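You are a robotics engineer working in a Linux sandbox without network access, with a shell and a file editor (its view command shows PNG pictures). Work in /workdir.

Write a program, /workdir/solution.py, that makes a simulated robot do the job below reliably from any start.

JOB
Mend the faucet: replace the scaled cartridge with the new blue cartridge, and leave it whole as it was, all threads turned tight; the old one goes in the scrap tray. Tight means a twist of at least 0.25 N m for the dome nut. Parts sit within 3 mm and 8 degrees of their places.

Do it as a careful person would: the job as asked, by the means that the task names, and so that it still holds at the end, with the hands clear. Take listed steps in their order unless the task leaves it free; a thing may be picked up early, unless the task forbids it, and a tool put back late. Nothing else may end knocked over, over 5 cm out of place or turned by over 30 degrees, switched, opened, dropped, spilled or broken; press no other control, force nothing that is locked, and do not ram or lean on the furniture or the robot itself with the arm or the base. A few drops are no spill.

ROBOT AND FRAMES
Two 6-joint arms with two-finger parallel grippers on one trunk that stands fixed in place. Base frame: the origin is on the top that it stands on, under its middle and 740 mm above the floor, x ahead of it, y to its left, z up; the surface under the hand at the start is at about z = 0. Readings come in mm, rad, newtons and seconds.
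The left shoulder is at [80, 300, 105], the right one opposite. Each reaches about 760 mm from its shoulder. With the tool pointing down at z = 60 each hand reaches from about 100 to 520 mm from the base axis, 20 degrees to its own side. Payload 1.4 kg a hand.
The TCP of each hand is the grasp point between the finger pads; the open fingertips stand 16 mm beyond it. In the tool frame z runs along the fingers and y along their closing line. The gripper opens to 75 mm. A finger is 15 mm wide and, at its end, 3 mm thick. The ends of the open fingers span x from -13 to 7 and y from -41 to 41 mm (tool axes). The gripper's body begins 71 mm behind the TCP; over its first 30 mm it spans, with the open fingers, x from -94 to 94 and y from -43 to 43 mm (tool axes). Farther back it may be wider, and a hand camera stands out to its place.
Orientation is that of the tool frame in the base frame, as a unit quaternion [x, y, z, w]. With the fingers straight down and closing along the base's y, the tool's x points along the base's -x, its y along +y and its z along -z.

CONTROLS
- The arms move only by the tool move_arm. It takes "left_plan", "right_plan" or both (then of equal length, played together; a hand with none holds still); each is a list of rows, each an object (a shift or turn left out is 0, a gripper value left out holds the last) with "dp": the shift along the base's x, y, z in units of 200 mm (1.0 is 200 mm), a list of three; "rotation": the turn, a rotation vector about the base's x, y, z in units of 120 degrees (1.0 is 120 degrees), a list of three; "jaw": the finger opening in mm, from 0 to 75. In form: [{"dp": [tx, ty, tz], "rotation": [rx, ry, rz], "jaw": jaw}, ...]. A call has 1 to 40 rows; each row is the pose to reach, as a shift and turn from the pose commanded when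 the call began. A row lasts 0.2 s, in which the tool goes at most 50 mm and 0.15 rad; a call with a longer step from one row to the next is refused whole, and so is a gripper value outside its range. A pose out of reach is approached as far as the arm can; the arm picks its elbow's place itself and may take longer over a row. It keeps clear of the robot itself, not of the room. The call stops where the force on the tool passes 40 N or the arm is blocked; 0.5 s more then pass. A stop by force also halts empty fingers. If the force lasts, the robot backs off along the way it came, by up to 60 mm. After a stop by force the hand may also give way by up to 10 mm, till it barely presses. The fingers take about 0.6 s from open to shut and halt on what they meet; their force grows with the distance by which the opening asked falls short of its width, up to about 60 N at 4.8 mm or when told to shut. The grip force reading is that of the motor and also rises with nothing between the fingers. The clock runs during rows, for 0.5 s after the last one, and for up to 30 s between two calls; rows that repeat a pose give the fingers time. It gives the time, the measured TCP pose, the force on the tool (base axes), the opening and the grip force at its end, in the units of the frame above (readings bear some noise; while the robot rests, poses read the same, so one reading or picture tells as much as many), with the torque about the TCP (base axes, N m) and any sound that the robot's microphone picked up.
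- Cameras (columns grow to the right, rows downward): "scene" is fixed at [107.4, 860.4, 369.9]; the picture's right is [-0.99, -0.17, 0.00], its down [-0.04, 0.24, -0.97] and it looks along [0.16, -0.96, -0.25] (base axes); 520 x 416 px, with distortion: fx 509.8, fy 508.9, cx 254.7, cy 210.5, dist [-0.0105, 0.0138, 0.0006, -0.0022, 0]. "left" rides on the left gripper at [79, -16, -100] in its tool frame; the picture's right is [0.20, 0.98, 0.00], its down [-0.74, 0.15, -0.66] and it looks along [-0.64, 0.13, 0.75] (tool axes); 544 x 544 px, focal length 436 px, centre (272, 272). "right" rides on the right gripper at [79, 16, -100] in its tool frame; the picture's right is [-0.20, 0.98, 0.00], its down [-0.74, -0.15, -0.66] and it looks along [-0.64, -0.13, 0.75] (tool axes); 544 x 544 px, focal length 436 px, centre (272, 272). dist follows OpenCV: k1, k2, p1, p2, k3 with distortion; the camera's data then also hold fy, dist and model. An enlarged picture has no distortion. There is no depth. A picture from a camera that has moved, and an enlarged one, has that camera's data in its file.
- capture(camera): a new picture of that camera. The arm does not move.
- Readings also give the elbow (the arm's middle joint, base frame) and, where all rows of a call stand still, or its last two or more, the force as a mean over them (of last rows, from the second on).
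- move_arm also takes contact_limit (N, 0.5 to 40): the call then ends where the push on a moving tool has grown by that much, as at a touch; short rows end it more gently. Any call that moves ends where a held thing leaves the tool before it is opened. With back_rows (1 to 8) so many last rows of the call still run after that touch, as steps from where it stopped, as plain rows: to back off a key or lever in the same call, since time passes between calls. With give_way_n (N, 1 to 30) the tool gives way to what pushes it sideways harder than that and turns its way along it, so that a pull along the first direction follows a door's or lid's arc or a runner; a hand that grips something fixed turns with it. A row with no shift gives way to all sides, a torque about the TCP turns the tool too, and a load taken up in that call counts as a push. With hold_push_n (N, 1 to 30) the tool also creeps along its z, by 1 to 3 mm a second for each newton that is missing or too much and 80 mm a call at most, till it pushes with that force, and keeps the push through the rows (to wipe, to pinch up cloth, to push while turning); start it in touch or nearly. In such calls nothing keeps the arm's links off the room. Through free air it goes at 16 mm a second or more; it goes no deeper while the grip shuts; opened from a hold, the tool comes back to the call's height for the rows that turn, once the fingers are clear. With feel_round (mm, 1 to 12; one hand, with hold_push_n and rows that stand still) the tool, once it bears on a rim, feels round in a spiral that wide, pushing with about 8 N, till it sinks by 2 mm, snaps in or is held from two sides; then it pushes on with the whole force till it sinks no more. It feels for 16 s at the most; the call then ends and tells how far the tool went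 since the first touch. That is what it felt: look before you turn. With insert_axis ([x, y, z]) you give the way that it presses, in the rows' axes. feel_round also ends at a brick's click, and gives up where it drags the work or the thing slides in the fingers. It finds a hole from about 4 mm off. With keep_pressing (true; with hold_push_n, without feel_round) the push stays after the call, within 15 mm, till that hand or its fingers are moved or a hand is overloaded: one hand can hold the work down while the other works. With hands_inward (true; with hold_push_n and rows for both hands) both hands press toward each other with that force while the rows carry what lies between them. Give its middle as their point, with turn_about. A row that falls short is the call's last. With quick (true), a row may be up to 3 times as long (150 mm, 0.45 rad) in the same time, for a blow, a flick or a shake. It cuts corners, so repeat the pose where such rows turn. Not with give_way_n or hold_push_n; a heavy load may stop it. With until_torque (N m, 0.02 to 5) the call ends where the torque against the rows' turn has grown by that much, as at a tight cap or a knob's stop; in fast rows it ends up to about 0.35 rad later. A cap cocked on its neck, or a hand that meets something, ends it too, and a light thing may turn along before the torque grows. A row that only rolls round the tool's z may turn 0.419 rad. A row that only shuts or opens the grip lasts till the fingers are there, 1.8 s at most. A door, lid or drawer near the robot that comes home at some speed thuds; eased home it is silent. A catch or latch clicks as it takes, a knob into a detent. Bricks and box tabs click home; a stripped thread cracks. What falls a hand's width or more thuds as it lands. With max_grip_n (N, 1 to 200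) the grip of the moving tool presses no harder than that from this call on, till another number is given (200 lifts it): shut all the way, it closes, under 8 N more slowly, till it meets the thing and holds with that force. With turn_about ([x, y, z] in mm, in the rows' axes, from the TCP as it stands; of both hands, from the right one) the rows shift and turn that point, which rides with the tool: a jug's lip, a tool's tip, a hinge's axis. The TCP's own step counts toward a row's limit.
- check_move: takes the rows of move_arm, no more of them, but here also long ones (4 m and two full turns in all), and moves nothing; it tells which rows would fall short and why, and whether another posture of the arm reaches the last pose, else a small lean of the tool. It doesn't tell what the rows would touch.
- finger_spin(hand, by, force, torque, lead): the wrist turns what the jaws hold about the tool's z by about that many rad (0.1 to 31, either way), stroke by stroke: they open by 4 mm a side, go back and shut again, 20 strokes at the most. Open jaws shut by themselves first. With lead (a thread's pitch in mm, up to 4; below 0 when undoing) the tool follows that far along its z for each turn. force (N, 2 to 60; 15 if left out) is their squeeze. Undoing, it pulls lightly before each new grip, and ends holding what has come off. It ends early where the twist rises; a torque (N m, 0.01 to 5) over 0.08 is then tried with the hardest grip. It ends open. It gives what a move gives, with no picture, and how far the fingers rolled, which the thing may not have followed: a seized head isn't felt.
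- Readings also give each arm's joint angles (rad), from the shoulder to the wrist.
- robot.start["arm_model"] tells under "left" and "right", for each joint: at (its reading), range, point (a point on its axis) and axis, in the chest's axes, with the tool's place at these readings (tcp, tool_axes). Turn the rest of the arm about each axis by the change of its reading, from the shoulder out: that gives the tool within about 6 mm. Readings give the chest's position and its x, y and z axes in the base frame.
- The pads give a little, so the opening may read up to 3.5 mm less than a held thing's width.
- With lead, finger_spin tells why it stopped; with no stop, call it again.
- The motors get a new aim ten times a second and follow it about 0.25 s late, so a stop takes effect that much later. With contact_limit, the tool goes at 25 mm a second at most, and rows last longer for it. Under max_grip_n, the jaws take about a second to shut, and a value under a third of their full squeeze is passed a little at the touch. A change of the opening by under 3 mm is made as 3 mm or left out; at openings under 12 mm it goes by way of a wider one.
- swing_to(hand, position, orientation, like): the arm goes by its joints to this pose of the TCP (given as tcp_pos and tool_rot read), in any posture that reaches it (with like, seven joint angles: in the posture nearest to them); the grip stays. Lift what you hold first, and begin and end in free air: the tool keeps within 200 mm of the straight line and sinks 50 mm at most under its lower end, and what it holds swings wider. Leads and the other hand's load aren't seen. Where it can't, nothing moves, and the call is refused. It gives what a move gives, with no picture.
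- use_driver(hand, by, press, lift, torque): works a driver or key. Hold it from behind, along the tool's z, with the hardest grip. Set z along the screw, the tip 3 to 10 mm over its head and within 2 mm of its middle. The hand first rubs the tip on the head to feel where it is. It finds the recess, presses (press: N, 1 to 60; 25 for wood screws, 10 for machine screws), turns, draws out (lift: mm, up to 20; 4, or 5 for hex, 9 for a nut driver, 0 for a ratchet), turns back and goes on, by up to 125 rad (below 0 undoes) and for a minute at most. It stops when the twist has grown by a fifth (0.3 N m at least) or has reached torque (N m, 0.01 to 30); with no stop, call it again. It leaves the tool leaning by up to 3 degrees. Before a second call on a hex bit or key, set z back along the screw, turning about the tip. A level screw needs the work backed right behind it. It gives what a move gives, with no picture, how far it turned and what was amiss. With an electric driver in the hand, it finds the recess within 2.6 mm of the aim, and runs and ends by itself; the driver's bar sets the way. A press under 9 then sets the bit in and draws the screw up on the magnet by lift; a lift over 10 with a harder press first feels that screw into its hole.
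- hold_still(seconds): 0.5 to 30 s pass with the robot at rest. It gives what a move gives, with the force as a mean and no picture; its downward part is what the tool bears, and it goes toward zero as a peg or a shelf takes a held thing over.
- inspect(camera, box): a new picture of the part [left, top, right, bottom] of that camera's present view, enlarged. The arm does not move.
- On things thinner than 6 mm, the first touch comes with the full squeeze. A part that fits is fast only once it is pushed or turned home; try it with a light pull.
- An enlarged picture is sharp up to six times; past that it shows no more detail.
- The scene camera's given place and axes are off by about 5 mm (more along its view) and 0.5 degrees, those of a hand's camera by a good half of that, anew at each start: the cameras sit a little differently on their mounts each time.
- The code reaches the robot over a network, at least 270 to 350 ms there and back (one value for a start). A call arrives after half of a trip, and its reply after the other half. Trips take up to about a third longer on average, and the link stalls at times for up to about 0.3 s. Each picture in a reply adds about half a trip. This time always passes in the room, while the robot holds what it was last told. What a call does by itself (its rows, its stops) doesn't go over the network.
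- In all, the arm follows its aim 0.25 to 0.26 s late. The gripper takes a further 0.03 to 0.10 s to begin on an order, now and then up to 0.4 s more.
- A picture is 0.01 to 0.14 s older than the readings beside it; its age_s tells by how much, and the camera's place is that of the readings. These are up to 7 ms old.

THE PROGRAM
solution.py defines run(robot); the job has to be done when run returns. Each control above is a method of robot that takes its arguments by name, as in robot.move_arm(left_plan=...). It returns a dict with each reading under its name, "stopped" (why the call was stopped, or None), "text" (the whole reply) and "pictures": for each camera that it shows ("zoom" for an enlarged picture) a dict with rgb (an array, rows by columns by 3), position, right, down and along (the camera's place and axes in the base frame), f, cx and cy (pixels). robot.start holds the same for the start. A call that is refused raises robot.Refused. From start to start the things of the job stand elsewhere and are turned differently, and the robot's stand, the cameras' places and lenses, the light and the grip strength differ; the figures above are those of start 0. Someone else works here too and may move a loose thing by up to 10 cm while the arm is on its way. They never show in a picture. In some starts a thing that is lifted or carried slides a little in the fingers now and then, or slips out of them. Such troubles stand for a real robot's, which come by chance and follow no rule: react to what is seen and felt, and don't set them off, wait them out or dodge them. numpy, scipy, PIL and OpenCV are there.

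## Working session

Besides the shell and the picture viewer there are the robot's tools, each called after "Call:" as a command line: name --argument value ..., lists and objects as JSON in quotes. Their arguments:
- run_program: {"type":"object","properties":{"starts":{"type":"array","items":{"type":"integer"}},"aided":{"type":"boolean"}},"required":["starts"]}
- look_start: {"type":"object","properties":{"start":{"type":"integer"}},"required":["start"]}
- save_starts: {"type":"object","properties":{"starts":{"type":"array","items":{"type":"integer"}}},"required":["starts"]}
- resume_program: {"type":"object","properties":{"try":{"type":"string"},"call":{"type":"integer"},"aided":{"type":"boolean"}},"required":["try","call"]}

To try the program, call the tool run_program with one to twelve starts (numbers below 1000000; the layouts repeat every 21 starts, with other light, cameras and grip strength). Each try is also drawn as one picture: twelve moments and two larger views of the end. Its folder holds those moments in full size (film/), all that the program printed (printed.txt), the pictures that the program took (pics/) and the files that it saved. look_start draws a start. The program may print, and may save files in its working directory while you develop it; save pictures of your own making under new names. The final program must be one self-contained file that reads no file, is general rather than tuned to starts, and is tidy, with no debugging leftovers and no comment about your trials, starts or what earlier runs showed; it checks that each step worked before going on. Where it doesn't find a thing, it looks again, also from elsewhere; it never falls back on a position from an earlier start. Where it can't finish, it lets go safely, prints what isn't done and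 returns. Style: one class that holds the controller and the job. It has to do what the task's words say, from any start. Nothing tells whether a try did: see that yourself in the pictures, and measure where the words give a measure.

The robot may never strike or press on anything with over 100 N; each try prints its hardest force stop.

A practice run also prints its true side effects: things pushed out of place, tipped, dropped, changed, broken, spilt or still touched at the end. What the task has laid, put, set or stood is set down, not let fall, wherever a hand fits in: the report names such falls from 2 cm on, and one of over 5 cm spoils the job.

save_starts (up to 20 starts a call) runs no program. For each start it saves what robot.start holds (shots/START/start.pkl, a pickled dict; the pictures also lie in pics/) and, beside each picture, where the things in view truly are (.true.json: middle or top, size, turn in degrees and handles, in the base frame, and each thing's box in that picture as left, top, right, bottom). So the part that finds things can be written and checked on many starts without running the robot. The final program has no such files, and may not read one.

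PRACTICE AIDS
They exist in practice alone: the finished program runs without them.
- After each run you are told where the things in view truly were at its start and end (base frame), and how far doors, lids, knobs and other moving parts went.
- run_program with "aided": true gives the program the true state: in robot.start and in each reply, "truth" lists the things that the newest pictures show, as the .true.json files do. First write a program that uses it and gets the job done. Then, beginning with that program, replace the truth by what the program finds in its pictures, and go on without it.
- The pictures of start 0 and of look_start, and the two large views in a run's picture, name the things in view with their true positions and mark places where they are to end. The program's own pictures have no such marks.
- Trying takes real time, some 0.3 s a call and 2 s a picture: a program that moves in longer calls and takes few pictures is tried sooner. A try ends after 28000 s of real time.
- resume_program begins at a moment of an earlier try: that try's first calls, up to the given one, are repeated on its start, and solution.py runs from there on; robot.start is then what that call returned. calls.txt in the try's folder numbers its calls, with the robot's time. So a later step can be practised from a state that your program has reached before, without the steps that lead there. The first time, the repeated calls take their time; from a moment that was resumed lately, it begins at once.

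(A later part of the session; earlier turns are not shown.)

```bash
cd /workdir && wc -l src/*.py && cat src/a_geo.py src/b_vis.py
```

```text
  235 src/a_geo.py
  229 src/b_vis.py
  411 src/c_core.py
  628 src/d_job.py
  121 src/z_dbg.py
 1624 total
"""Replace the cartridge of a single-lever faucet, using the hand cameras and the give of the joints.

Lengths are in mm, angles in degrees unless they are joint angles, and poses are 4 x 4 matrices.
"""
from collections import namedtuple
from types import SimpleNamespace

import cv2
import numpy as np
from scipy.ndimage import map_coordinates
from scipy.optimize import least_squares
from scipy.spatial.distance import cdist
from scipy.spatial.transform import Rotation

# ---------------------------------------------------------------- poses


def pose(p=(0, 0, 0), R=np.eye(3)):
    T = np.eye(4)
    T[:3, :3], T[:3, 3] = R, p
    return T


def inv(T):
    return pose(-T[:3, :3].T @ T[:3, 3], T[:3, :3].T)


def apply(T, X):
    return np.asarray(X, float) @ T[:3, :3].T + T[:3, 3]


def twist(x):
    return pose(x[:3], cv2.Rodrigues(np.array(x[3:], float))[0])


def untwist(T):
    return np.r_[T[:3, 3], cv2.Rodrigues(np.ascontiguousarray(T[:3, :3]))[0].ravel()]


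def spin(axis, angle):
    return twist(np.r_[0, 0, 0, np.radians(angle) * np.eye(3)['xyz'.index(axis)]])


def up(height):
    return pose((0, 0, height))


def gap(A, B):
    """Shift and turn (rad) from pose B to pose A, in the outer frame."""
    return np.r_[A[:3, 3] - B[:3, 3], untwist(A @ inv(B))[3:]]


def between(A, B, share):
    g = gap(B, A) * share
    return pose(A[:3, 3] + g[:3], twist(g)[:3, :3] @ A[:3, :3])


def heading(v):
    return np.degrees(np.arctan2(v[1], v[0]))


def tilt(T):
    return np.degrees(np.arccos(np.clip(T[2, 2], -1, 1)))


def wrap(angle):
    return (angle + 180) % 360 - 180


def levelled(T, z=0):
    """T stood upright at the level z."""
    return pose((T[0, 3], T[1, 3], z)) @ spin('z', heading(T[:3, 0]))


def pointing(p, yaw=0, pitch=0):
    """Tool at p with the fingers down, pitched about their closing line so that they point toward yaw."""
    return pose(p) @ spin('z', yaw) @ spin('y', 180 - pitch)


def leaned(T, toward, angle):
    """T turned about its own origin so that what pointed down points a little toward that heading."""
    return pose(T[:3, 3]) @ spin('z', toward) @ spin('y', -angle) @ spin('z', -toward) @ pose(R=T[:3, :3])


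# ---------------------------------------------------------------- shapes of the things
# A tone is the log of blue over red, less that of the table, and lower still for a pure red.
# Chrome shows its top tone where it mirrors the room, and its side tone where it mirrors the table.

TABLE, GREY, SHINE, WHITE, BLUE, RED, BRASS, SCALE = 0.0, -0.33, -0.55, -0.5, 0.8, -2.1, -1.9, -1.1
Solid = namedtuple('Solid', 'round centre half top side fillet')


def box(x0, x1, half_width, z0, z1, top, side=None, fillet=0, y=0):
    centre, half = np.array([x0 + x1, 2 * y, z0 + z1]) / 2, np.array([x1 - x0, 2 * half_width, z1 - z0]) / 2
    return Solid(False, centre, half, top, top if side is None else side, fillet)


def disc(r, z0, z1, top, side=None, fillet=0, x=0, y=0):
    centre, half = np.array([x, y, (z0 + z1) / 2]), np.array([r, r, (z1 - z0) / 2])
    return Solid(True, centre, half, top, top if side is None else side, fillet)


def cartridge_shape(pale, body):
    return [disc(17.5, 0, 11.8, pale), disc(17.5, 11.8, 39.8, body, fillet=1), disc(12.2, 39.8, 45.8, body, fillet=1),
            box(-4.6, 4.6, 4.6, 45.8, 66, pale), box(-20.4, -17, 2.5, 21.5, 29.5, RED), box(-17.9, -12, 2.6, 29.5, 40.1, RED)]


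# Every part has its origin at the foot of its axis; the spout, the lever's blade and the key face -x.
BODY = [box(-50.1, 50.1, 60, 0.7, 9.4, GREY), box(-12.1, 12.1, 82.4, 0.7, 1.2, GREY),
        box(-25.9, 25.9, 25.9, 10, 45, GREY), box(-25.9, 25.9, 25.9, 45, 92.4, SHINE, TABLE, 3),
        box(-119.1, -25.9, 20.4, 57, 73.1, SHINE, TABLE, 3.2), disc(21, 92.4, 105.5, BRASS),
        disc(5.6, 1.2, 4.6, SHINE, GREY, y=72.4), disc(5.6, 1.2, 4.6, SHINE, GREY, y=-72.4)]
LEVER = [box(-22.6, 22.6, 22.6, 0, 26.1, SHINE, TABLE, 3.6), box(-89.1, -22.6, 15.4, 19, 26.1, SHINE, TABLE, 2.4),
         disc(2.3, 26.2, 26.5, RED, x=-4.1, y=3.1), disc(2.3, 26.2, 26.5, BLUE, x=-4.1, y=-3.1)]
NUT = [disc(24.5, 0, 16, TABLE), disc(22, 16, 25.9, SHINE, TABLE, 0.5), disc(12.9, 25.9, 26, TABLE)]
TRAY = ([box(-62, 62, 47, 0, 4, RED)] + [box(x - 1.5, x + 1.5, 42, 0, 30, RED) for x in (-63.5, 63.5)]
        + [box(-57, 57, 1.5, 0, 30, RED, y=y) for y in (-48.5, 48.5)]
        + [disc(4, 0, 30, RED, x=x, y=y) for x in (-59.5, 59.5) for y in (-44.5, 44.5)])
ARM_FOOT = [disc(75, 0, 120, GREY)]
POLE = [(pose(), [disc(50, 0, 50, GREY), disc(38, 50, 105, GREY)]),
        (pose((-5, 0, 100)) @ spin('y', -19.5), [disc(20, 0, 480, GREY)])]


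def cast(solids, eye, rays, sky):
    """Depth and tone of the first solid that each ray from the eye meets; sky is the upward direction."""
    depth, tone = np.full(len(rays), np.inf), np.zeros(len(rays))
    d = np.where(np.abs(rays) < 1e-9, 1e-9, rays)
    for s in solids:
        e = eye - s.centre
        a, b = (-s.half - e) / d, (s.half - e) / d
        low, high = np.minimum(a, b), np.maximum(a, b)
        if s.round:
            A, B = d[:, 0] ** 2 + d[:, 1] ** 2, d[:, :2] @ e[:2]
            D = B * B - A * (e[:2] @ e[:2] - s.half[0] ** 2)
            root = np.sqrt(np.maximum(D, 0))
            low[:, :2], high[:, :2] = np.where(D > 0, (-B - root) / A, np.inf)[:, None], ((root - B) / A)[:, None]
        t = low.max(1)
        hit = (t < high.min(1)) & (t > 0) & (t < depth)
        normal = np.eye(3)[low[hit].argmax(1)]
        if s.round:
            normal[:, :2] = normal[:, :1] * (e + t[hit, None] * d[hit])[:, :2] / s.half[0]
        mirrored = d[hit] - 2 * (d[hit] * normal).sum(1, keepdims=True) * normal
        depth[hit], tone[hit] = t[hit], np.where(mirrored @ sky > 0, s.top, s.side)
    return depth, tone


def distance(solids, X):
    """Distance of each point from the nearest solid, below zero inside."""
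    nearest = np.full(len(X), np.inf)
    for s in solids:
        e = np.abs(X - s.centre)
        if s.round:
            e = np.c_[np.hypot(e[:, 0], e[:, 1]), np.zeros(len(e)), e[:, 2]]
        e = e - s.half
        nearest = np.minimum(nearest, np.linalg.norm(np.maximum(e, 0), axis=1) + np.minimum(e.max(1), 0))
    return nearest


def round_off(solid, X, out, eye, sky):
    """Where edge points of a solid's top show on its fillet: at the outline, or where the room's image ends."""
    a = np.linspace(0, np.pi / 2, 37)[:, None]
    normal = np.sin(a) * out[:, None] + np.cos(a) * (0, 0, 1)
    d = ((X - eye) / np.linalg.norm(X - eye, axis=1)[:, None])[:, None]
    facing = (d * normal).sum(2, keepdims=True)
    shown = (facing[..., 0] < 0) & (((d - 2 * facing * normal) @ sky > -0.2) | (solid.top == solid.side))
    normal = normal[np.arange(len(X)), np.diff(shown).argmax(1)]
    return X + solid.fillet * (normal - out - (0, 0, 1))


def outline(solids, eye, sky, spacing):
    """Points on the solids' edges and flanks, the edges' directions, and the points moved onto the fillets."""
    points, ways, rounded = [], [], []
    for s in solids:
        lines, unit, along = [], [], []
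        if s.round:
            a = np.linspace(0, 2 * np.pi, max(12, int(6.3 * s.half[0] / spacing)), endpoint=False)
            for z in (-1, 1):
                unit.append(np.c_[np.cos(a), np.sin(a), z + 0 * a])
                along.append(np.c_[-np.sin(a), np.cos(a), 0 * a])
            e = eye - s.centre
            for side in (-1, 1) if np.hypot(e[0], e[1]) > s.half[0] else ():
                a = np.arctan2(e[1], e[0]) + side * np.arccos(s.half[0] / np.hypot(e[0], e[1]))
                lines.append((np.array([np.cos(a), np.sin(a), 0]), 2))
        else:
            lines = [(np.roll([0, u, v], i), i) for i in range(3) for u in (-1, 1) for v in (-1, 1)]
        for middle, i in lines:
            if s.half[i] > 1.75:
                t = np.linspace(-1, 1, max(int(2 * s.half[i] / spacing), 2)) * (1 - 1.5 / s.half[i])
                unit.append(middle + np.outer(t, np.eye(3)[i]))
                along.append(np.tile(np.eye(3)[i], (len(t), 1)))
        unit = np.vstack(unit)
        X = s.centre + unit * s.half
        top, out = unit[:, 2:] == 1, (unit if s.round else np.trunc(unit)) * (1, 1, 0)
        rounded.append(np.where(top, round_off(s, X, out, eye, sky), X) if s.fillet else X)
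        points.append(X)
        ways += along
    return np.vstack(points), np.vstack(ways), np.vstack(rounded)



def corners(solids):
    return np.vstack([s.centre + s.half * (x, y, z) for s in solids for x in (-1, 1) for y in (-1, 1) for z in (-1, 1)])


# ---------------------------------------------------------------- ways to rest and to be held

Grip = namedtuple('Grip', 'pose width opening')
TURNING = slice(6)                                     # those grips of a fallen part that allow a quarter turn


def grip_across(T, width):
    return Grip(T, width, min(max(width + 22, 40), 70))


def resting(solid, core, turns):
    """Poses in which a part rests on this solid with its core over the origin: upright, on end, and others."""
    rests = [pose(-apply(R, core)) @ R for R in [np.eye(4), spin('y', 90), *turns]]
    return [up(-apply(T, corners([solid]))[:, 2].min()) @ T for T in rests]


def next_rest(index):
    """The rest that is a quarter turn nearer to upright."""
    return int(index > 1)


def grips_when_fallen(solid, core, rests):
    """For each rest but the first, grips that allow the next quarter turn, then some that only shift the part."""
    grips = []
    for i, rest in enumerate(rests[1:], 1):
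        yaw = heading(-rest[:3, :3] @ rests[next_rest(i)][2, :3])
        tools = [inv(rest) @ pointing(apply(rest, core), yaw, pitch) @ spin('x', lean) @ spin('z', flip) @ pose((3, 0, -8))
                 for pitch, lean in [(p, 0) for p in (45, 38, 52, 0, 20, -20, -38)] + [(0, 18), (0, -18)]
                 for flip in (0, 180)]
        grips.append([grip_across(T, 2 * solid.half[np.abs(T[:3, 1]).argmax()] - 1) for T in tools])
    return grips

# ---------------------------------------------------------------- pictures

MOUNT = {'left': twist(np.array([78.8, -16.3, -100.1, -0.5991, -0.4883, 1.304])),
         'right': twist(np.array([78.8, 16.3, -100.1, -0.5152, -0.6332, 1.6901]))}
FINGER = np.array([[6.7, 25.4, -55.0], [6.3, 7.6, -11.5], [6.2, 2.7, 16.4], [4.5, 0.6, 17.2],
                   [-6.7, -0.4, 14.4], [-50.0, 2.2, -34.3]])
REACHES = (12, 8, 5, 3, 2.5, 2.5)
SWAY = np.array([-16, -8, 0, 8, 16])
FINGER_EDGES = [(0.45, 0.92, 8), (0.15, 0.85, 7), (0.4, 0.6, 2), (0.35, 0.65, 3), (0.15, 0.9, 10)]


def make_view(picture):
    logs = np.log(picture['rgb'].astype(np.float32) + 4)
    tone = logs[..., 2] - logs[..., 0]
    table = tone[(tone > 0.2) & (tone < 0.75)]
    tone += 1.5 * np.minimum(logs[..., 1] - logs[..., 0] + 0.45, 0)
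    return SimpleNamespace(rgb=picture['rgb'], f=picture['f'], centre=np.array([picture['cx'], picture['cy']]) - 0.5,
                           tone=cv2.GaussianBlur(tone - (np.median(table) if table.size else 0.4), (0, 0), 0.7))


def project(view, X):
    return view.f * X[..., :2] / np.maximum(X[..., 2:], 1e-3) + view.centre


def rays(view, u):
    return np.c_[(u - view.centre) / view.f, np.ones(len(u))]


def on_plane(view, u, z):
    """Where the rays through these pixels meet the level z."""
    d = rays(view, np.atleast_2d(u)) @ view.camera[:3, :3].T
    return view.camera[:3, 3] + d * (z - view.camera[2, 3]) / np.minimum(d[:, 2:], -1e-3)


def lookup(view, image, u):
    """The image's values at these pixels, and which of them show the room rather than the hand."""
    inside = (u > 3).all(-1) & (u < np.array(image.shape[1::-1]) - 4).all(-1)
    i = np.where(inside[..., None], u, 0).round().astype(int)
    return image[i[..., 1], i[..., 0]], inside & view.free[i[..., 1], i[..., 0]]


def past_fingers(view, mount, jaw):
    """Mask of the pixels that the gripper does not cover."""
    tip = np.vstack([FINGER[1:], [6.5, 0, -12]])
    root = np.vstack([FINGER[:2], [6.5, 0, -12], [-80, 2, -68], [7, 1, -72], [7, 27, -72]])
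    hulls = [X * (1, side, 1) + (0, side * jaw / 2, 0) for side in (-1, 1) for X in (tip, root)]
    hulls.append([(x, y, z) for x in (-80, 9) for y in (-70, 70) for z in (-66, -100)])
    mask = np.zeros(view.tone.shape, np.uint8)
    for X in hulls:
        cv2.fillConvexPoly(mask, cv2.convexHull(project(view, apply(inv(mount), X)).round().astype(np.int32)), 1)
    return cv2.dilate(mask, np.ones((11, 11), np.uint8)) == 0


def render(view, scene, u):
    """Depth and tone at these pixels of a scene: a list of poses in the camera's frame with their solids."""
    d = rays(view, u)
    depth, tone = np.full(len(d), np.inf), np.zeros(len(d))
    for T, solids in scene:
        z, t = cast(solids, inv(T)[:3, 3], d @ T[:3, :3], view.camera[2, :3] @ T[:3, :3])
        tone, depth = np.where(z < depth, t, tone), np.minimum(z, depth)
    return depth, tone


def across(view, T, X, ways):
    """Pixels of edge points and the unit normals of the edges there."""
    u = project(view, apply(T, X))
    t = project(view, apply(T, X + 0.1 * ways)) - u
    return u, t[:, ::-1] * (1, -1) / (np.linalg.norm(t, axis=1)[:, None] + 1e-9)


def visible_edges(view, solids, T, others):
    """Model points that should show as a step in tone, with the step's direction and size."""
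    spacing = 2.5 if len(solids) >= len(BODY) else 1.5
    X, ways, rounded = outline(solids, inv(T)[:3, 3], view.camera[2, :3] @ T[:3, :3], spacing)
    u, normal = across(view, T, X, ways)
    z = apply(T, X)[:, 2]
    keep = (z > 20) & lookup(view, view.tone, u)[1]
    u, normal, z, rounded = u[keep], normal[keep], z[keep], rounded[keep]
    probes = np.vstack([u + k * normal for k in (-3, -0.7, 0, 0.7, 3)])
    depth, tone = (x.reshape(5, -1) for x in render(view, [(T, solids)] + others, probes))
    step = tone[3] - tone[1]
    keep = (depth[2] > z - 0.3) & (np.abs(step) > 0.2) & ((tone[4] - tone[0]) * step > 0.5 * step ** 2)
    return rounded[keep], normal[keep], step[keep]


def find_steps(image, u, normal, step, reach):
    """The nearest clear step of the right sign along each normal, and whether there is one."""
    s = np.arange(-reach - 1.5, reach + 1.6, 0.5)
    P = (u[:, None, None] + s[:, None, None] * normal[:, None, None]
         + np.array([-1.2, 0, 1.2])[:, None] * (normal[:, ::-1] * (1, -1))[:, None, None])
    profile = map_coordinates(image, [P[..., 1], P[..., 0]], order=1, mode='nearest').mean(2)
    slope = (profile[:, 4:] - profile[:, :-4]) / step[:, None]
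    mid, s = slope[:, 1:-1], s[3:-3]
    score = np.where((mid >= slope[:, :-2]) & (mid >= slope[:, 2:]), np.minimum(mid, 0.45), 0)
    i, k = np.arange(len(u)), (score * (1 - 0.5 * (s / reach) ** 2)).argmax(1)
    a, b, c = slope[i, k], slope[i, k + 1], slope[i, k + 2]
    offset = s[k] + np.clip(0.25 * (a - c) / np.minimum(a - 2 * b + c, -1e-9), -0.5, 0.5)
    return u + offset[:, None] * normal, score[i, k] > 0.16


def align(view, image, edges, T, spread, reaches, prior=None, about=np.eye(4)):
    """Refine the pose T of a model in the camera's frame so that its edges meet those of the image.

    edges(T) lists the model's edges; spread is how far the pose may lie from the prior, along and round
    the axes of the frame about, which is given in the model.
    """
    prior = T if prior is None else prior
    R, p = about[:3, :3].T, about[:3, 3]
    A = np.block([[R, R @ np.cross(np.eye(3), p).T], [0 * R, R]]) / np.asarray(spread, float)[:, None]
    stiffness = A.T @ A
    for reach in reaches:
        X, normal, step = edges(T)
        if len(X) < 8:
            return SimpleNamespace(pose=T, count=0, share=0.0)
        seen, found = find_steps(image, project(view, apply(T, X)), normal, step, reach)
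        for i in range(4):
            Y = apply(T, X)
            miss = ((seen - project(view, Y)) * normal).sum(1)
            G = np.c_[normal, -(normal * Y[:, :2]).sum(1) / Y[:, 2]] * (view.f / Y[:, 2:]) @ T[:3, :3]
            J = np.c_[G, np.cross(X, G)]
            weight = found / (1 + (miss / max(0.7, reach / 2 ** i)) ** 2) ** 2 / 1.5 ** 2
            H = J.T @ (weight[:, None] * J)
            T = T @ twist(np.linalg.solve(H + stiffness, J.T @ (weight * miss) - stiffness @ untwist(inv(prior) @ T)))
    good = found & (np.abs(miss) < 1.2)
    return SimpleNamespace(pose=T, information=H, count=int(good.sum()), share=good.mean(), points=X, good=good)


def fit(view, solids, T, spread, others=(), reaches=REACHES, about=np.eye(4)):
    """Fit a thing near the pose T in the room; others are things that may hide it or stand behind it."""
    seen = inv(view.camera)
    others = [(seen @ P, S) for P, S in others]
    result = align(view, view.tone, lambda P: visible_edges(view, solids, P, others), seen @ T, spread, reaches,
                   about=about)
    result.pose = view.camera @ result.pose
    return result


def window(view, solids, T, count):
    """A grid of pixels over a thing at T and a little beyond it, and the area that each stands for."""
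    u = project(view, apply(inv(view.camera) @ T, corners([s._replace(half=s.half * (1.2, 1.2, 1)) for s in solids])))
    low, high = np.clip([u.min(0), u.max(0)], -300, 850)
    return np.stack(np.meshgrid(*np.linspace(low, high, count).T), -1).reshape(-1, 2), np.prod(high - low) / count ** 2


def depict(view, things, u):
    """As render, for things whose poses are given in the room."""
    seen = inv(view.camera)
    return render(view, [(seen @ T, solids) for T, solids in things], u)


def compare(view, solids, T, others=()):
    """Set a thing at T against the picture.

    Gives their disagreement from 0 to 1, how many pixels the thing explains, and the share of it that is in view.
    """
    u, area = window(view, solids, T, 36)
    tone, free = lookup(view, view.tone, u)
    (depth, own), (behind, other) = depict(view, [(T, solids)], u), depict(view, others, u)
    present, absent = (free * np.minimum(((np.maximum(tone, RED) - model) / 0.7) ** 2, 1)
                       for model in (np.where(depth < behind, own, other), other))
    return SimpleNamespace(mismatch=(present.sum() + 1) / (free.sum() + 1), gain=area * (absent - present).sum(),
                           in_view=(free & (depth < behind)).sum() / (np.isfinite(depth).sum() + 1))


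def blobs(view, mask, bridge=1):
    """Pixel lists of the mask's patches, largest first; patches nearer than bridge count as one."""
    mask = (mask & view.free).astype(np.uint8)
    labels = cv2.connectedComponents(cv2.dilate(mask, np.ones((bridge, bridge))))[1] * mask
    areas = np.bincount(labels.ravel())[1:]
    return [np.argwhere(labels == i + 1)[:, ::-1] for i in np.argsort(-areas)[:40] if areas[i] > 3]


def true_size(view, patch, z):
    """Middle of a patch of pixels that lies at the level z, and its area across the line of sight."""
    middle = on_plane(view, patch.mean(0), z)[0]
    return middle, len(patch) * (apply(inv(view.camera), middle)[2] / view.f) ** 2


def guess_by_dots(view, z):
    """Possible poses of a level lever whose foot is at the level z, from its red and its blue dot."""
    turns = np.arange(0, 360, 10)
    ring = 6.2 * np.c_[np.cos(np.radians(turns)), np.sin(np.radians(turns)), 0 * turns]
    for patch in blobs(view, view.tone < -1.0):
        red, area = true_size(view, patch, z + 26.5)
        tone = lookup(view, view.tone, project(view, apply(inv(view.camera), red + ring)))[0]
        if 3 < area < 45 and tone.max() > 0.1:
            for yaw in turns[np.convolve(np.r_[tone[-2:], tone, tone[:2]], np.ones(5), 'valid').argmax()] + SWAY:
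                yield pose(red) @ spin('z', yaw + 90) @ pose((4.1, -3.1, -26.5))


def guess_by_patch(view, part, poses, others):
    """These poses of a part, shifted onto each patch of its colour that the other things do not explain."""
    def coloured(tone):
        return (tone > part.tones[0]) & (tone < part.tones[1])
    size = np.array(view.tone.shape[::-1])
    u = np.stack(np.meshgrid(*[np.arange(2, n, 4) for n in size]), -1)
    known = coloured(depict(view, others, u.reshape(-1, 2))[1]).reshape(u.shape[:2]).astype(np.uint8)
    mask = cv2.morphologyEx(coloured(view.tone).astype(np.uint8), cv2.MORPH_OPEN, np.ones((3, 3)))
    mask[cv2.resize(cv2.dilate(known, np.ones((5, 5))), size) > 0] = 0
    patches = [(patch, *true_size(view, patch, 20)) for patch in blobs(view, mask > 0, 15)]
    for patch, middle, _ in [p for p in patches if part.areas[0] < p[2] < part.areas[1]][:4]:
        for T in poses:
            T = pose(middle * (1, 1, 0)) @ T
            for _ in range(3):
                u = window(view, part.shape, T, 28)[0]
                u = u[lookup(view, view.tone, u)[1]]
                depth, tone = depict(view, [(T, part.shape)], u)
                u = u[coloured(tone) & (depth < depict(view, others[-1:], u)[0])]
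                T = pose(middle - on_plane(view, u.mean(0), 20)[0]) @ T if len(u) else T
            yield T


def fit_mount(picture, hand, jaw):
    """The camera's true place on the gripper, from the outlines of the open fingers."""
    view, blue = make_view(picture), picture['rgb'][..., 2].astype(np.float32)
    image = cv2.GaussianBlur(blue / np.median(blue[:200]), (0, 0), 0.7)
    X, ways = [], []
    for side in (-1, 1):
        corner = FINGER * (1, side, 1) + (0, side * jaw / 2, 0)
        for a, b, marks in zip(corner, corner[1:], FINGER_EDGES):
            X += [a + t * (b - a) for t in np.linspace(*marks)]
            ways += [side * (a - b) / 10] * marks[2]
    X, ways, nominal = np.array(X), np.array(ways), inv(MOUNT[hand])
    fits = [align(view, image, lambda T: (X, across(view, T, X, ways)[1], np.full(len(X), 0.6)),
                  pose((x, y, 0)) @ nominal, [4.5] * 3 + [0.0075] * 3, (16, 10, 6, 4, 2.5, 2.5), nominal)
            for x, y in ((0, 0), (5, 0), (-5, 0), (0, 5), (0, -5))]
    return inv(max(fits, key=lambda f: f.count).pose)
```

```bash
cd /workdir && cat src/c_core.py
```

```text
# ---------------------------------------------------------------- the robot

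JOINTS = [0, 1, 3, 4, 5, 6]
DRAG = np.array([7, 13, 16, 14, 15, 15]) / 1000        # rad that friction keeps a joint behind its aim
GIVE = np.array([12, 12, 12, 30, 50, 50]) / 1e6        # rad that a joint yields to 1 N mm
# Expected size of what a calibration finds: joint offsets, the base's and the camera's pose, backlash.
DOUBT = np.r_[0.03, 0.04, 0.04, 0.08, 0.04, 0.04, 15, 15, 8, 0.012, 0.012, 0.01, [0.7] * 3, [0.004] * 3, [0.002] * 6]
# Balls (x, y, z, radius) that cover one shut finger, and the rest of the hand.
FINGER_BALLS = np.array([[0, 2, 11, 5], [-3, 4, -2, 8], [-20, 3, -5, 5], [-35, 3, -20, 5], [-50, 3, -36, 6],
                         [0, 10, -25, 10], [0, 15, -50, 14], [-40, 10, -55, 20]], float)
HAND_BALLS = np.array([[x, y, -85, 24] for x in (-70, -40, -5) for y in (-55, 0, 55)]
                      + [[35, 0, -110, 14], [79, 0, -105, 26], [-44, 0, -130, 42], [-44, 0, -175, 45]], float)
NUT_GRIP = pointing((0, 0, 22)) @ pose((2, 0, 0))
NUT_HOLD = grip_across(NUT_GRIP, 48.5)
STROKE = 92                                            # degrees that the wrist rolls to each side of its middle
GENTLE, FIRM = 18, 200                                 # limits of the grip in N: to carry, and to work
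TIGHT = 0.75                                           # N m on the nut, the wrist's own friction included
# Where to try a part that misses its seat: along the camera's line of sight, where it judges worst, and across it.
PECKS = sorted(((1.7 * (i + k % 2 / 2), 1.5 * k) for i in range(-3, 4) for k in range(-2, 3)),
               key=lambda p: np.hypot(p[0], 1.6 * p[1]))[:21]
TURNS = sorted(range(-150, 181, 30), key=abs)
CELL = 10
GRID = np.stack(np.meshgrid(np.arange(-200, 800, CELL), np.arange(-700, 700, CELL), [0], indexing='ij'), -1)[:, :, 0]


class FaucetRepair:
    """The arms' controller and the job."""

    def __init__(self, robot):
        self.robot, self.reply = robot, robot.start
        self.arms = [self.make_arm(hand) for hand in ('left', 'right')]
        self.arm, self.helper = self.arms
        self.faucet, self.anchored, self.heard = None, False, ''
        self.paper = np.zeros(GRID.shape[:2], bool)
        self.clear = np.zeros(GRID.shape[:2], bool)
        self.heap = np.zeros(GRID.shape[:2])
        self.make_parts()

    # ------------------------------------------------------------ kinematics

    def make_arm(self, hand):
        start = self.robot.start
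        model, chest = start['arm_model'][hand], np.array(start['chest position'])
        axes = np.array(model['axis'])[JOINTS]
        zero = np.array(model['at'])[JOINTS]
        return SimpleNamespace(
            hand=hand, side=1 if hand == 'left' else -1, zero=zero, aim=zero.copy(),
            limits=np.array(model['range'])[JOINTS] + (0.04, -0.04),
            points=np.array(model['point'])[JOINTS] + chest, axes=axes / np.linalg.norm(axes, axis=1)[:, None],
            home=pose(model['tcp'] + chest, Rotation.from_matrix(np.array(model['tool_axes']).T).as_matrix()),
            mount=fit_mount(start['pictures'][hand], hand, start[hand + '_grip_width']),
            errors=np.zeros(len(DOUBT)), sights=[], sag=np.zeros(6), way=np.zeros(6), load=None)

    def read(self, arm, name):
        return np.array(self.reply[f'{arm.hand}_{name}'])

    def joints(self, arm):
        return self.read(arm, 'joint angles')[JOINTS]

    def chain(self, arm, q):
        """The tool's pose as the robot reckons it, its Jacobian, and the joints' places."""
        R, shift, points, axes = np.eye(3), np.zeros(3), np.empty((6, 3)), np.empty((6, 3))
        for i in range(6):
            points[i], axes[i] = R @ arm.points[i] + shift, R @ arm.axes[i]
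            R = R @ cv2.Rodrigues(arm.axes[i] * (q[i] - arm.zero[i]))[0]
            shift = points[i] - R @ arm.points[i]
        T = pose(shift, R) @ arm.home
        return T, np.vstack([np.cross(axes, T[:3, 3] - points).T, axes.T]), points

    def stand(self, arm, errors):
        return pose(arm.points[0]) @ twist(errors[6:12]) @ pose(-arm.points[0])

    def true_pose(self, arm, q, way=0, errors=None):
        errors = arm.errors if errors is None else errors
        return self.stand(arm, errors) @ self.chain(arm, q + errors[:6] + errors[18:] * way)[0]

    def tool(self, arm):
        return self.true_pose(arm, self.joints(arm), arm.way)

    def eye(self, arm, errors=None):
        """The camera's pose in the tool's frame."""
        return twist((arm.errors if errors is None else errors)[12:18]) @ arm.mount

    def bearing(self, arm, T):
        return heading(T[:3, 3] - arm.points[0])

    def solve(self, arm, T, q):
        scale = np.array([1, 1, 1, 200, 200, 200])
        for _ in range(25):
            now, J, _ = self.chain(arm, q)
            miss, J = gap(T, now) * scale, J * scale[:, None]
            if np.abs(miss).max() < 0.02:
                return q
            step = np.linalg.solve(J.T @ J + 4 * np.eye(6), J.T @ miss)
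            q = q + step / max(1, 2 * np.abs(step).max())
        return None

    def reach(self, arm, T, margin=0.03):
        """Joint readings at which the tool truly is at T, or None where it cannot get."""
        bearing = self.bearing(arm, T @ pose((-44, 0, -186)))
        roll = wrap(heading(leaned(T, heading(T[:3, 2]), tilt(T) - 180)[:3, 1]) - 90 - bearing)
        if abs(roll) > 135:
            return None
        q = np.array([np.radians(bearing) * arm.axes[0, 2], 0.2, 1.5, 1.2, 1.57, np.radians(roll) * arm.axes[5, 2]])
        q = self.solve(arm, inv(self.stand(arm, arm.errors)) @ T, q)
        if q is None:
            return None
        q = q - arm.errors[:6]
        return q if min((q - arm.limits[:, 0]).min(), (arm.limits[:, 1] - q).min()) >= margin else None

    def reach_leaning(self, arm, T, most=45, margin=0.03):
        """As reach, with the tool leaned outward as far as the wrist's limit demands."""
        for angle in np.arange(0, most + 1, 3):
            q = self.reach(arm, leaned(T, self.bearing(arm, T), angle), margin)
            if q is not None:
                return q
        return None

    # ------------------------------------------------------------ keeping clear

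    def scene(self, *without):
        """Poses and shapes of the things that are known and not in a hand."""
        loads = [arm.load for arm in self.arms]
        things = [(p.pose, p.shape) for p in self.parts
                  if p.pose is not None and not any(p is x for x in (*without, *loads))]
        return things if self.faucet is None else [(self.faucet, BODY)] + things

    def skeleton(self, arm, q):
        """Points along an arm: its foot and upper arm, then its forearm and wrist; and the tool's pose."""
        T, _, (_, shoulder, elbow, wrist, hand, _) = self.chain(arm, q)
        foot = np.linspace(arm.points[0] * (1, 1, 0), shoulder, 3)
        return np.vstack([foot, np.linspace(shoulder, elbow, 9)]), np.vstack([np.linspace(elbow, wrist, 5), hand]), T

    def clearance(self, arm, q, jaw=None, contact=None):
        """How near the arm and its load come to the robot, the table and what stands on it.

        In planning for contact with a part, neither that part nor the load nor the other arm counts,
        and the fingers may come down to the table.
        """
        upper, fore, T = self.skeleton(arm, q + arm.errors[:6])
        finger = FINGER_BALLS + (0, (self.read(arm, 'grip_width') if jaw is None else jaw) / 2, 0, 0)
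        balls = [finger, finger * (1, -1, 1, 1), HAND_BALLS]
        if arm.load is not None and contact is None:
            balls.append(np.c_[apply(arm.load.held, arm.load.balls[:, :3]), arm.load.balls[:, 3]])
        balls = np.vstack(balls)
        radii, X = np.r_[balls[:, 3], [42] * len(fore)], np.vstack([apply(T, balls[:, :3]), fore])
        other = self.arms[arm is self.arms[0]]
        *links, hand = self.skeleton(other, self.joints(other))
        links = np.vstack([*links, apply(hand, HAND_BALLS[:, :3])])[:None if contact is None else 3]
        body = min((cdist(X, links).min(1) - radii).min(), (cdist(X[:len(balls)], upper).min(1) - balls[:, 3]).min())
        X = apply(self.stand(arm, arm.errors), X)
        room = np.min([distance(S, apply(inv(P), X)) for P, S in self.scene(contact) + POLE], axis=0)
        heap = map_coordinates(self.heap, (X[:, :2] - GRID[0, 0, :2]).T / CELL, order=1)
        height = X[:, 2] + (contact is not None) * np.where(np.arange(len(X)) < 2 * len(finger), 7, 2)
        room = np.minimum(room, np.where(heap > 0, 0.6 * (X[:, 2] - heap), height))
        return min((room - radii).min(), 3 * (body - 47))

    def aloft(self, arm, q, height, pull_in=0):
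        T = self.true_pose(arm, q)
        inward = spin('z', self.bearing(arm, T))[:3, 0] * pull_in
        return self.reach_leaning(arm, pose(-inward) @ up(max(0, height - T[2, 3])) @ T, margin=0)

    def route(self, arm, goal):
        """Joint waypoints to the goal that keep clear, as low and direct as may be."""
        start = self.joints(arm)
        wanted, best = min(25, self.clearance(arm, start) - 1, self.clearance(arm, goal) - 1), None
        for height, pull_in in ((0, 0), (130, 0), (190, 0), (225, 0), (260, 0), (260, 80), (310, 0)):
            via = [self.aloft(arm, q, height, pull_in) if height else None for q in (start, goal)]
            stops = [q for q in via if q is not None] + [goal]
            room = min(self.clearance(arm, q) for a, b in zip([start] + stops, stops)
                       for q in np.linspace(a, b, int(np.abs(b - a).max() / 0.07) + 2))
            if best is None or room > best[0] + 1:
                best = room, stops
            if room >= wanted:
                break
        if best[0] < min(wanted, 3) - 3:
            raise RuntimeError('there is no free way for the arm')
        return best[1]

    # ------------------------------------------------------------ moving

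    def call(self, control, **arguments):
        reply = getattr(self.robot, control)(**arguments)
        if 'left_tcp_pos' in reply:
            self.reply = reply
        return reply

    def send(self, arm, aims, jaw=None, **options):
        """Play joint aims as rows short enough for the robot; tells why it stopped, if it did."""
        before, fine, last = self.joints(arm), [], arm.aim
        for aim in np.clip(aims, *arm.limits.T):
            step = self.chain(arm, (last + aim) / 2)[1] @ (aim - last)
            count = int(max(np.linalg.norm(step[:3]) / 36, np.linalg.norm(step[3:]) / 0.125)) + 1
            fine += list(np.linspace(last, aim, count + 1)[1:])
            last = aim
        self.heard = ''
        for i in range(0, len(fine), 40):
            origin = self.chain(arm, arm.aim)[0]
            steps = [gap(self.chain(arm, q)[0], origin) for q in fine[i:i + 40]]
            rows = [dict(dp=list(g[:3] / 200), rotation=list(np.degrees(g[3:]) / 120)) for g in steps]
            if jaw is not None:
                rows[0]['jaw'] = float(jaw)
            reply = self.call('move_arm', **{arm.hand + '_plan': rows}, **options)
            self.heard += ' '.join(line for line in reply['text'].splitlines() if line.startswith('heard'))
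            arm.aim = self.joints(arm) if reply['stopped'] else fine[i:i + 40][-1]
            if reply['stopped']:
                break
        moved = self.joints(arm) - before
        arm.way = np.where(np.abs(moved) > 0.004, np.sign(moved), arm.way)
        if arm.load is not None and not self.holds(arm, arm.load.grip):
            part, arm.load = arm.load, None
            part.pose, part.lost = self.tool(arm) @ part.held, True
            raise LookupError(f'the {part.name} slipped out of the fingers')
        return reply['stopped']

    def holds(self, arm, grip):
        return -4 < self.read(arm, 'grip_width') - grip.width < 5 and self.read(arm, 'grasp_force') > 5

    def lead(self, arm, q, way, push=0):
        """The aim at which joints that come this way rest at q while the tool pushes down with so many N."""
        weight = 0 if arm.load is None else arm.load.weight
        return q + arm.sag + DRAG * way + GIVE * self.chain(arm, q)[1][2] * (weight - push)

    def steer(self, arm, path, free=True, push=0, **options):
        """Follow a list of joint readings, allowing for friction; in free air, learn how the arm sags."""
        steps = np.diff([self.joints(arm), *path], axis=0)
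        ways = np.clip(steps * len(path) / 0.01, -1, 1)
        aims = [self.lead(arm, q, way, push) for q, way in zip(path, ways)]
        stopped = self.send(arm, aims + aims[-1:], **options)
        if not stopped:
            arm.way = np.where(np.abs(ways[-1]) == 1, ways[-1], arm.way)
            if free:
                arm.sag += 0.4 * np.clip(path[-1] - self.joints(arm), -0.015, 0.015) * (np.abs(ways[-1]) == 1)
        return stopped

    def follow(self, arm, poses, **options):
        path = [self.reach_leaning(arm, T, 30, -0.01) for T in poses]
        if any(q is None for q in path):
            raise RuntimeError('a pose is out of reach')
        return self.steer(arm, path, **options)

    def line(self, arm, T, step=10, **options):
        start = self.tool(arm)
        g = gap(T, start)
        count = int(max(np.linalg.norm(g[:3]) / step, np.linalg.norm(g[3:]) / 0.1)) + 1
        return self.follow(arm, [between(start, T, (i + 1) / count) for i in range(count)], **options)

    def travel(self, arm, goal, **options):
        for _ in range(2):
            stops = self.route(arm, goal)
            path = [q for a, b in zip([self.joints(arm)] + stops, stops)
                    for q in np.linspace(a, b, int(np.abs(b - a).max() / 0.1) + 2)[1:]]
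            stopped = self.steer(arm, path, **options)
            if not stopped:
                return
        raise RuntimeError(f'the arm was stopped on its way: {stopped}')

    def move(self, arm, T, **options):
        goal = self.reach_leaning(arm, T)
        if goal is None:
            raise RuntimeError('a pose is out of reach')
        self.travel(arm, goal, **options)

    def come_down(self, arm, T):
        """Reach T from a little higher up, always the same way, so that friction and backlash act alike."""
        goal = self.reach_leaning(arm, T, 30, -0.01)
        if goal is None:
            raise RuntimeError('a pose is out of reach')
        down = np.linalg.solve(self.chain(arm, goal)[1], [0, 0, -1, 0, 0, 0])
        run_up = 4 * down + 0.012 * np.where(down < 0, -1, 1)
        self.steer(arm, [goal - run_up], free=False)
        self.steer(arm, [goal - run_up * share for share in (0.6, 0.3, 0)])

    def settle(self, arm, T, tolerance, point=(0, 0, 0)):
        """Come down to T again and again, till friction leaves this point of the tool right over its place."""
        for attempt in range(7):
            miss = apply(T, point) - apply(self.tool(arm), point)
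            if np.linalg.norm(miss / (tolerance, tolerance, max(tolerance, 2.5))) < 1 + attempt / 8:
                return
            self.come_down(arm, T)

    def grip(self, arm, jaw, force=FIRM):
        self.send(arm, [arm.aim] * 2, jaw=jaw, max_grip_n=force)

    def swing(self, arm, q):
        """Go to these joint readings in free air; after this the commanded pose is known."""
        T = self.chain(arm, q)[0]
        self.call('swing_to', hand=arm.hand, position=T[:3, 3].tolist(), like=np.insert(q, 2, 0).tolist(),
                  orientation=Rotation.from_matrix(T[:3, :3]).as_quat().tolist())
        arm.aim = q

    def wake(self, arm):
        self.swing(arm, self.reach(arm, pointing(arm.points[0] * (1, 1, 0) + (240, 0, 240), 0, 27)))
        self.grip(arm, 0)

    def park(self, arm, bearing=65):
        shoulder = pose(arm.points[0] * (1, 1, 0)) @ spin('z', bearing * arm.side)
        self.move(arm, shoulder @ pointing((240, 0, 240), 0, 24))

    # ------------------------------------------------------------ looking and calibrating

    def look(self, arm):
        picture = self.call('capture', camera=arm.hand)['pictures'][arm.hand]
        axes = Rotation.from_matrix(np.array([picture[k] for k in ('right', 'down', 'along')]).T).as_matrix()
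        view = make_view(picture)
        view.free = past_fingers(view, arm.mount, self.read(arm, 'grip_width'))
        view.arm, view.way = arm, arm.way.copy()
        view.q = self.solve(arm, pose(picture['position'], axes) @ inv(MOUNT[arm.hand]), self.joints(arm))
        return self.update(view)

    def update(self, view):
        view.camera = self.true_pose(view.arm, view.q, view.way) @ self.eye(view.arm)
        return view

    def viewpoints(self, arm, target, span):
        """Postures that show the target from so far away, the steepest and handiest first."""
        ray = apply(self.eye(arm), np.array([0, -0.3, 1]) * span / 1.044)
        now, options = self.joints(arm), []
        lowest = 190 if self.faucet is None else 105 if arm.load is None else 150
        for lean in (0, 12, 24, 36):
            for yaw in range(-180, 180, 20):
                T = upright = pointing(target, yaw)
                for _ in range(3):
                    T = leaned(upright, self.bearing(arm, T @ pose((-44, 0, -186))), lean) @ pose(-ray)
                if lowest < T[2, 3] < 165 + 5 * lean and np.linalg.norm(T[:2, 3] - arm.points[0, :2]) > 130:
                    q = self.reach(arm, T)
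                    if q is not None and self.clearance(arm, q) > 25:
                        steepness = ((T @ self.eye(arm))[2, 3] - target[2]) / span
                        effort = lean / 40 + abs(q[5] - now[5]) / 6 + abs(q[0] - now[0]) / 3
                        options.append((effort - 6 * steepness, len(options), q))
        return [q for *_, q in sorted(options)]

    def look_at(self, arm, target, span, choice=0):
        """A view of the target from about that far, or None; another choice gives it from another side."""
        for factor in (1, 0.8, 0.62, 0.48, 1.25):
            options = self.viewpoints(arm, target, span * factor)
            if options:
                self.travel(arm, options[choice * len(options) // 3])
                return self.look(arm)
        return None

    def faucet_shape(self):
        """The faucet's body with the parts that sit on it, in the faucet's frame."""
        return BODY + [s._replace(centre=s.centre + (0, 0, p.seat)) for p in self.parts if p.seated for s in p.shape]

    def in_hand(self, view):
        load = view.arm.load
        return [] if load is None else [(view.camera @ inv(self.eye(view.arm)) @ load.held, load.shape)]

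    def sight(self, view, doubt=3, guess=None):
        """Measure the camera's pose against the faucet, and calibrate the arm by it."""
        found = fit(view, self.faucet_shape(), self.faucet if guess is None else guess,
                    [doubt] * 3 + [doubt / 150] * 3, self.in_hand(view), REACHES if doubt > 3 else REACHES[2:])
        if found.count < (60 if doubt > 3 else 40) or found.share < 0.42:
            return False
        if self.faucet is None:
            self.faucet = levelled(found.pose)
        spread = np.linalg.inv(found.information + 1e-6 * np.eye(6))
        view.arm.sights.append((view.q, view.way, inv(view.camera) @ found.pose, spread))
        self.calibrate(view.arm, view.q)
        self.update(view)
        return True

    def calibrate(self, arm, near):
        """Fit the arm's errors to its sights, those from postures like this one counting most.

        Until one arm is calibrated, the faucet's own place is fitted too.
        """
        weights, slack = [], np.array([40, 40, 0, 0, 0, 0.15]) * (not self.anchored)
        for q, _, _, spread in arm.sights:
            floor = np.array([0.3] * 3 + [0.002] * 3) * (1 + 7 * min(np.abs(q - near).max(), 1))
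            weights.append(np.linalg.cholesky(np.linalg.inv(spread + np.diag(floor ** 2))).T)

        def misses(x):
            errors, faucet = x[6:] * DOUBT, self.faucet @ twist(x[:6] * slack)
            eye = self.eye(arm, errors)
            return np.concatenate([x] + [W @ untwist(inv(self.true_pose(arm, q, way, errors) @ eye @ T) @ faucet)
                                         for (q, way, T, _), W in zip(arm.sights, weights)])
        x = least_squares(misses, np.r_[np.zeros(6), arm.errors / DOUBT], max_nfev=5).x
        arm.errors, self.faucet = x[6:] * DOUBT, self.faucet @ twist(x[:6] * slack)
        for part in self.parts:
            if part.seated:
                part.pose = self.faucet @ up(part.seat)

    def sight_afresh(self, view):
        """As sight, for an arm that is not yet calibrated: the faucet is searched for in the picture."""
        guesses = [T @ up(-self.lever.seat) for T in guess_by_dots(view, self.lever.seat) if self.lever.seated]
        if self.faucet is not None:
            guesses += [pose((x, y, 0)) @ self.faucet for x in range(-36, 37, 12) for y in range(-36, 37, 12)]
        shape = self.faucet_shape()
        guesses.sort(key=lambda T: -compare(view, shape, T).gain)
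        return any(self.sight(view, 15, T) for T in guesses[:3])

    def enlist(self, arm):
        """Clear the other arm away, and calibrate this one if that has not been done."""
        for other in self.arms:
            if other is not arm and other.side * self.bearing(other, self.tool(other)) < 50:
                self.park(other)
        for attempt, roll in enumerate((1.7, -1.7, -0.7, 0.8) * 2):
            if len(arm.sights) >= 5:
                return
            options = self.viewpoints(arm, apply(self.faucet, (-20, 0, 110)), 270 if attempt % 4 < 2 else 235)
            if options:
                self.travel(arm, min(options, key=lambda q: abs(q[5] - roll)))
                view = self.look(arm)
                if len(arm.sights) < 2 or not self.sight(view, 8):
                    self.sight_afresh(view)
        if len(arm.sights) < 4:
            raise RuntimeError(f'the {arm.hand} camera does not make out the faucet')
```

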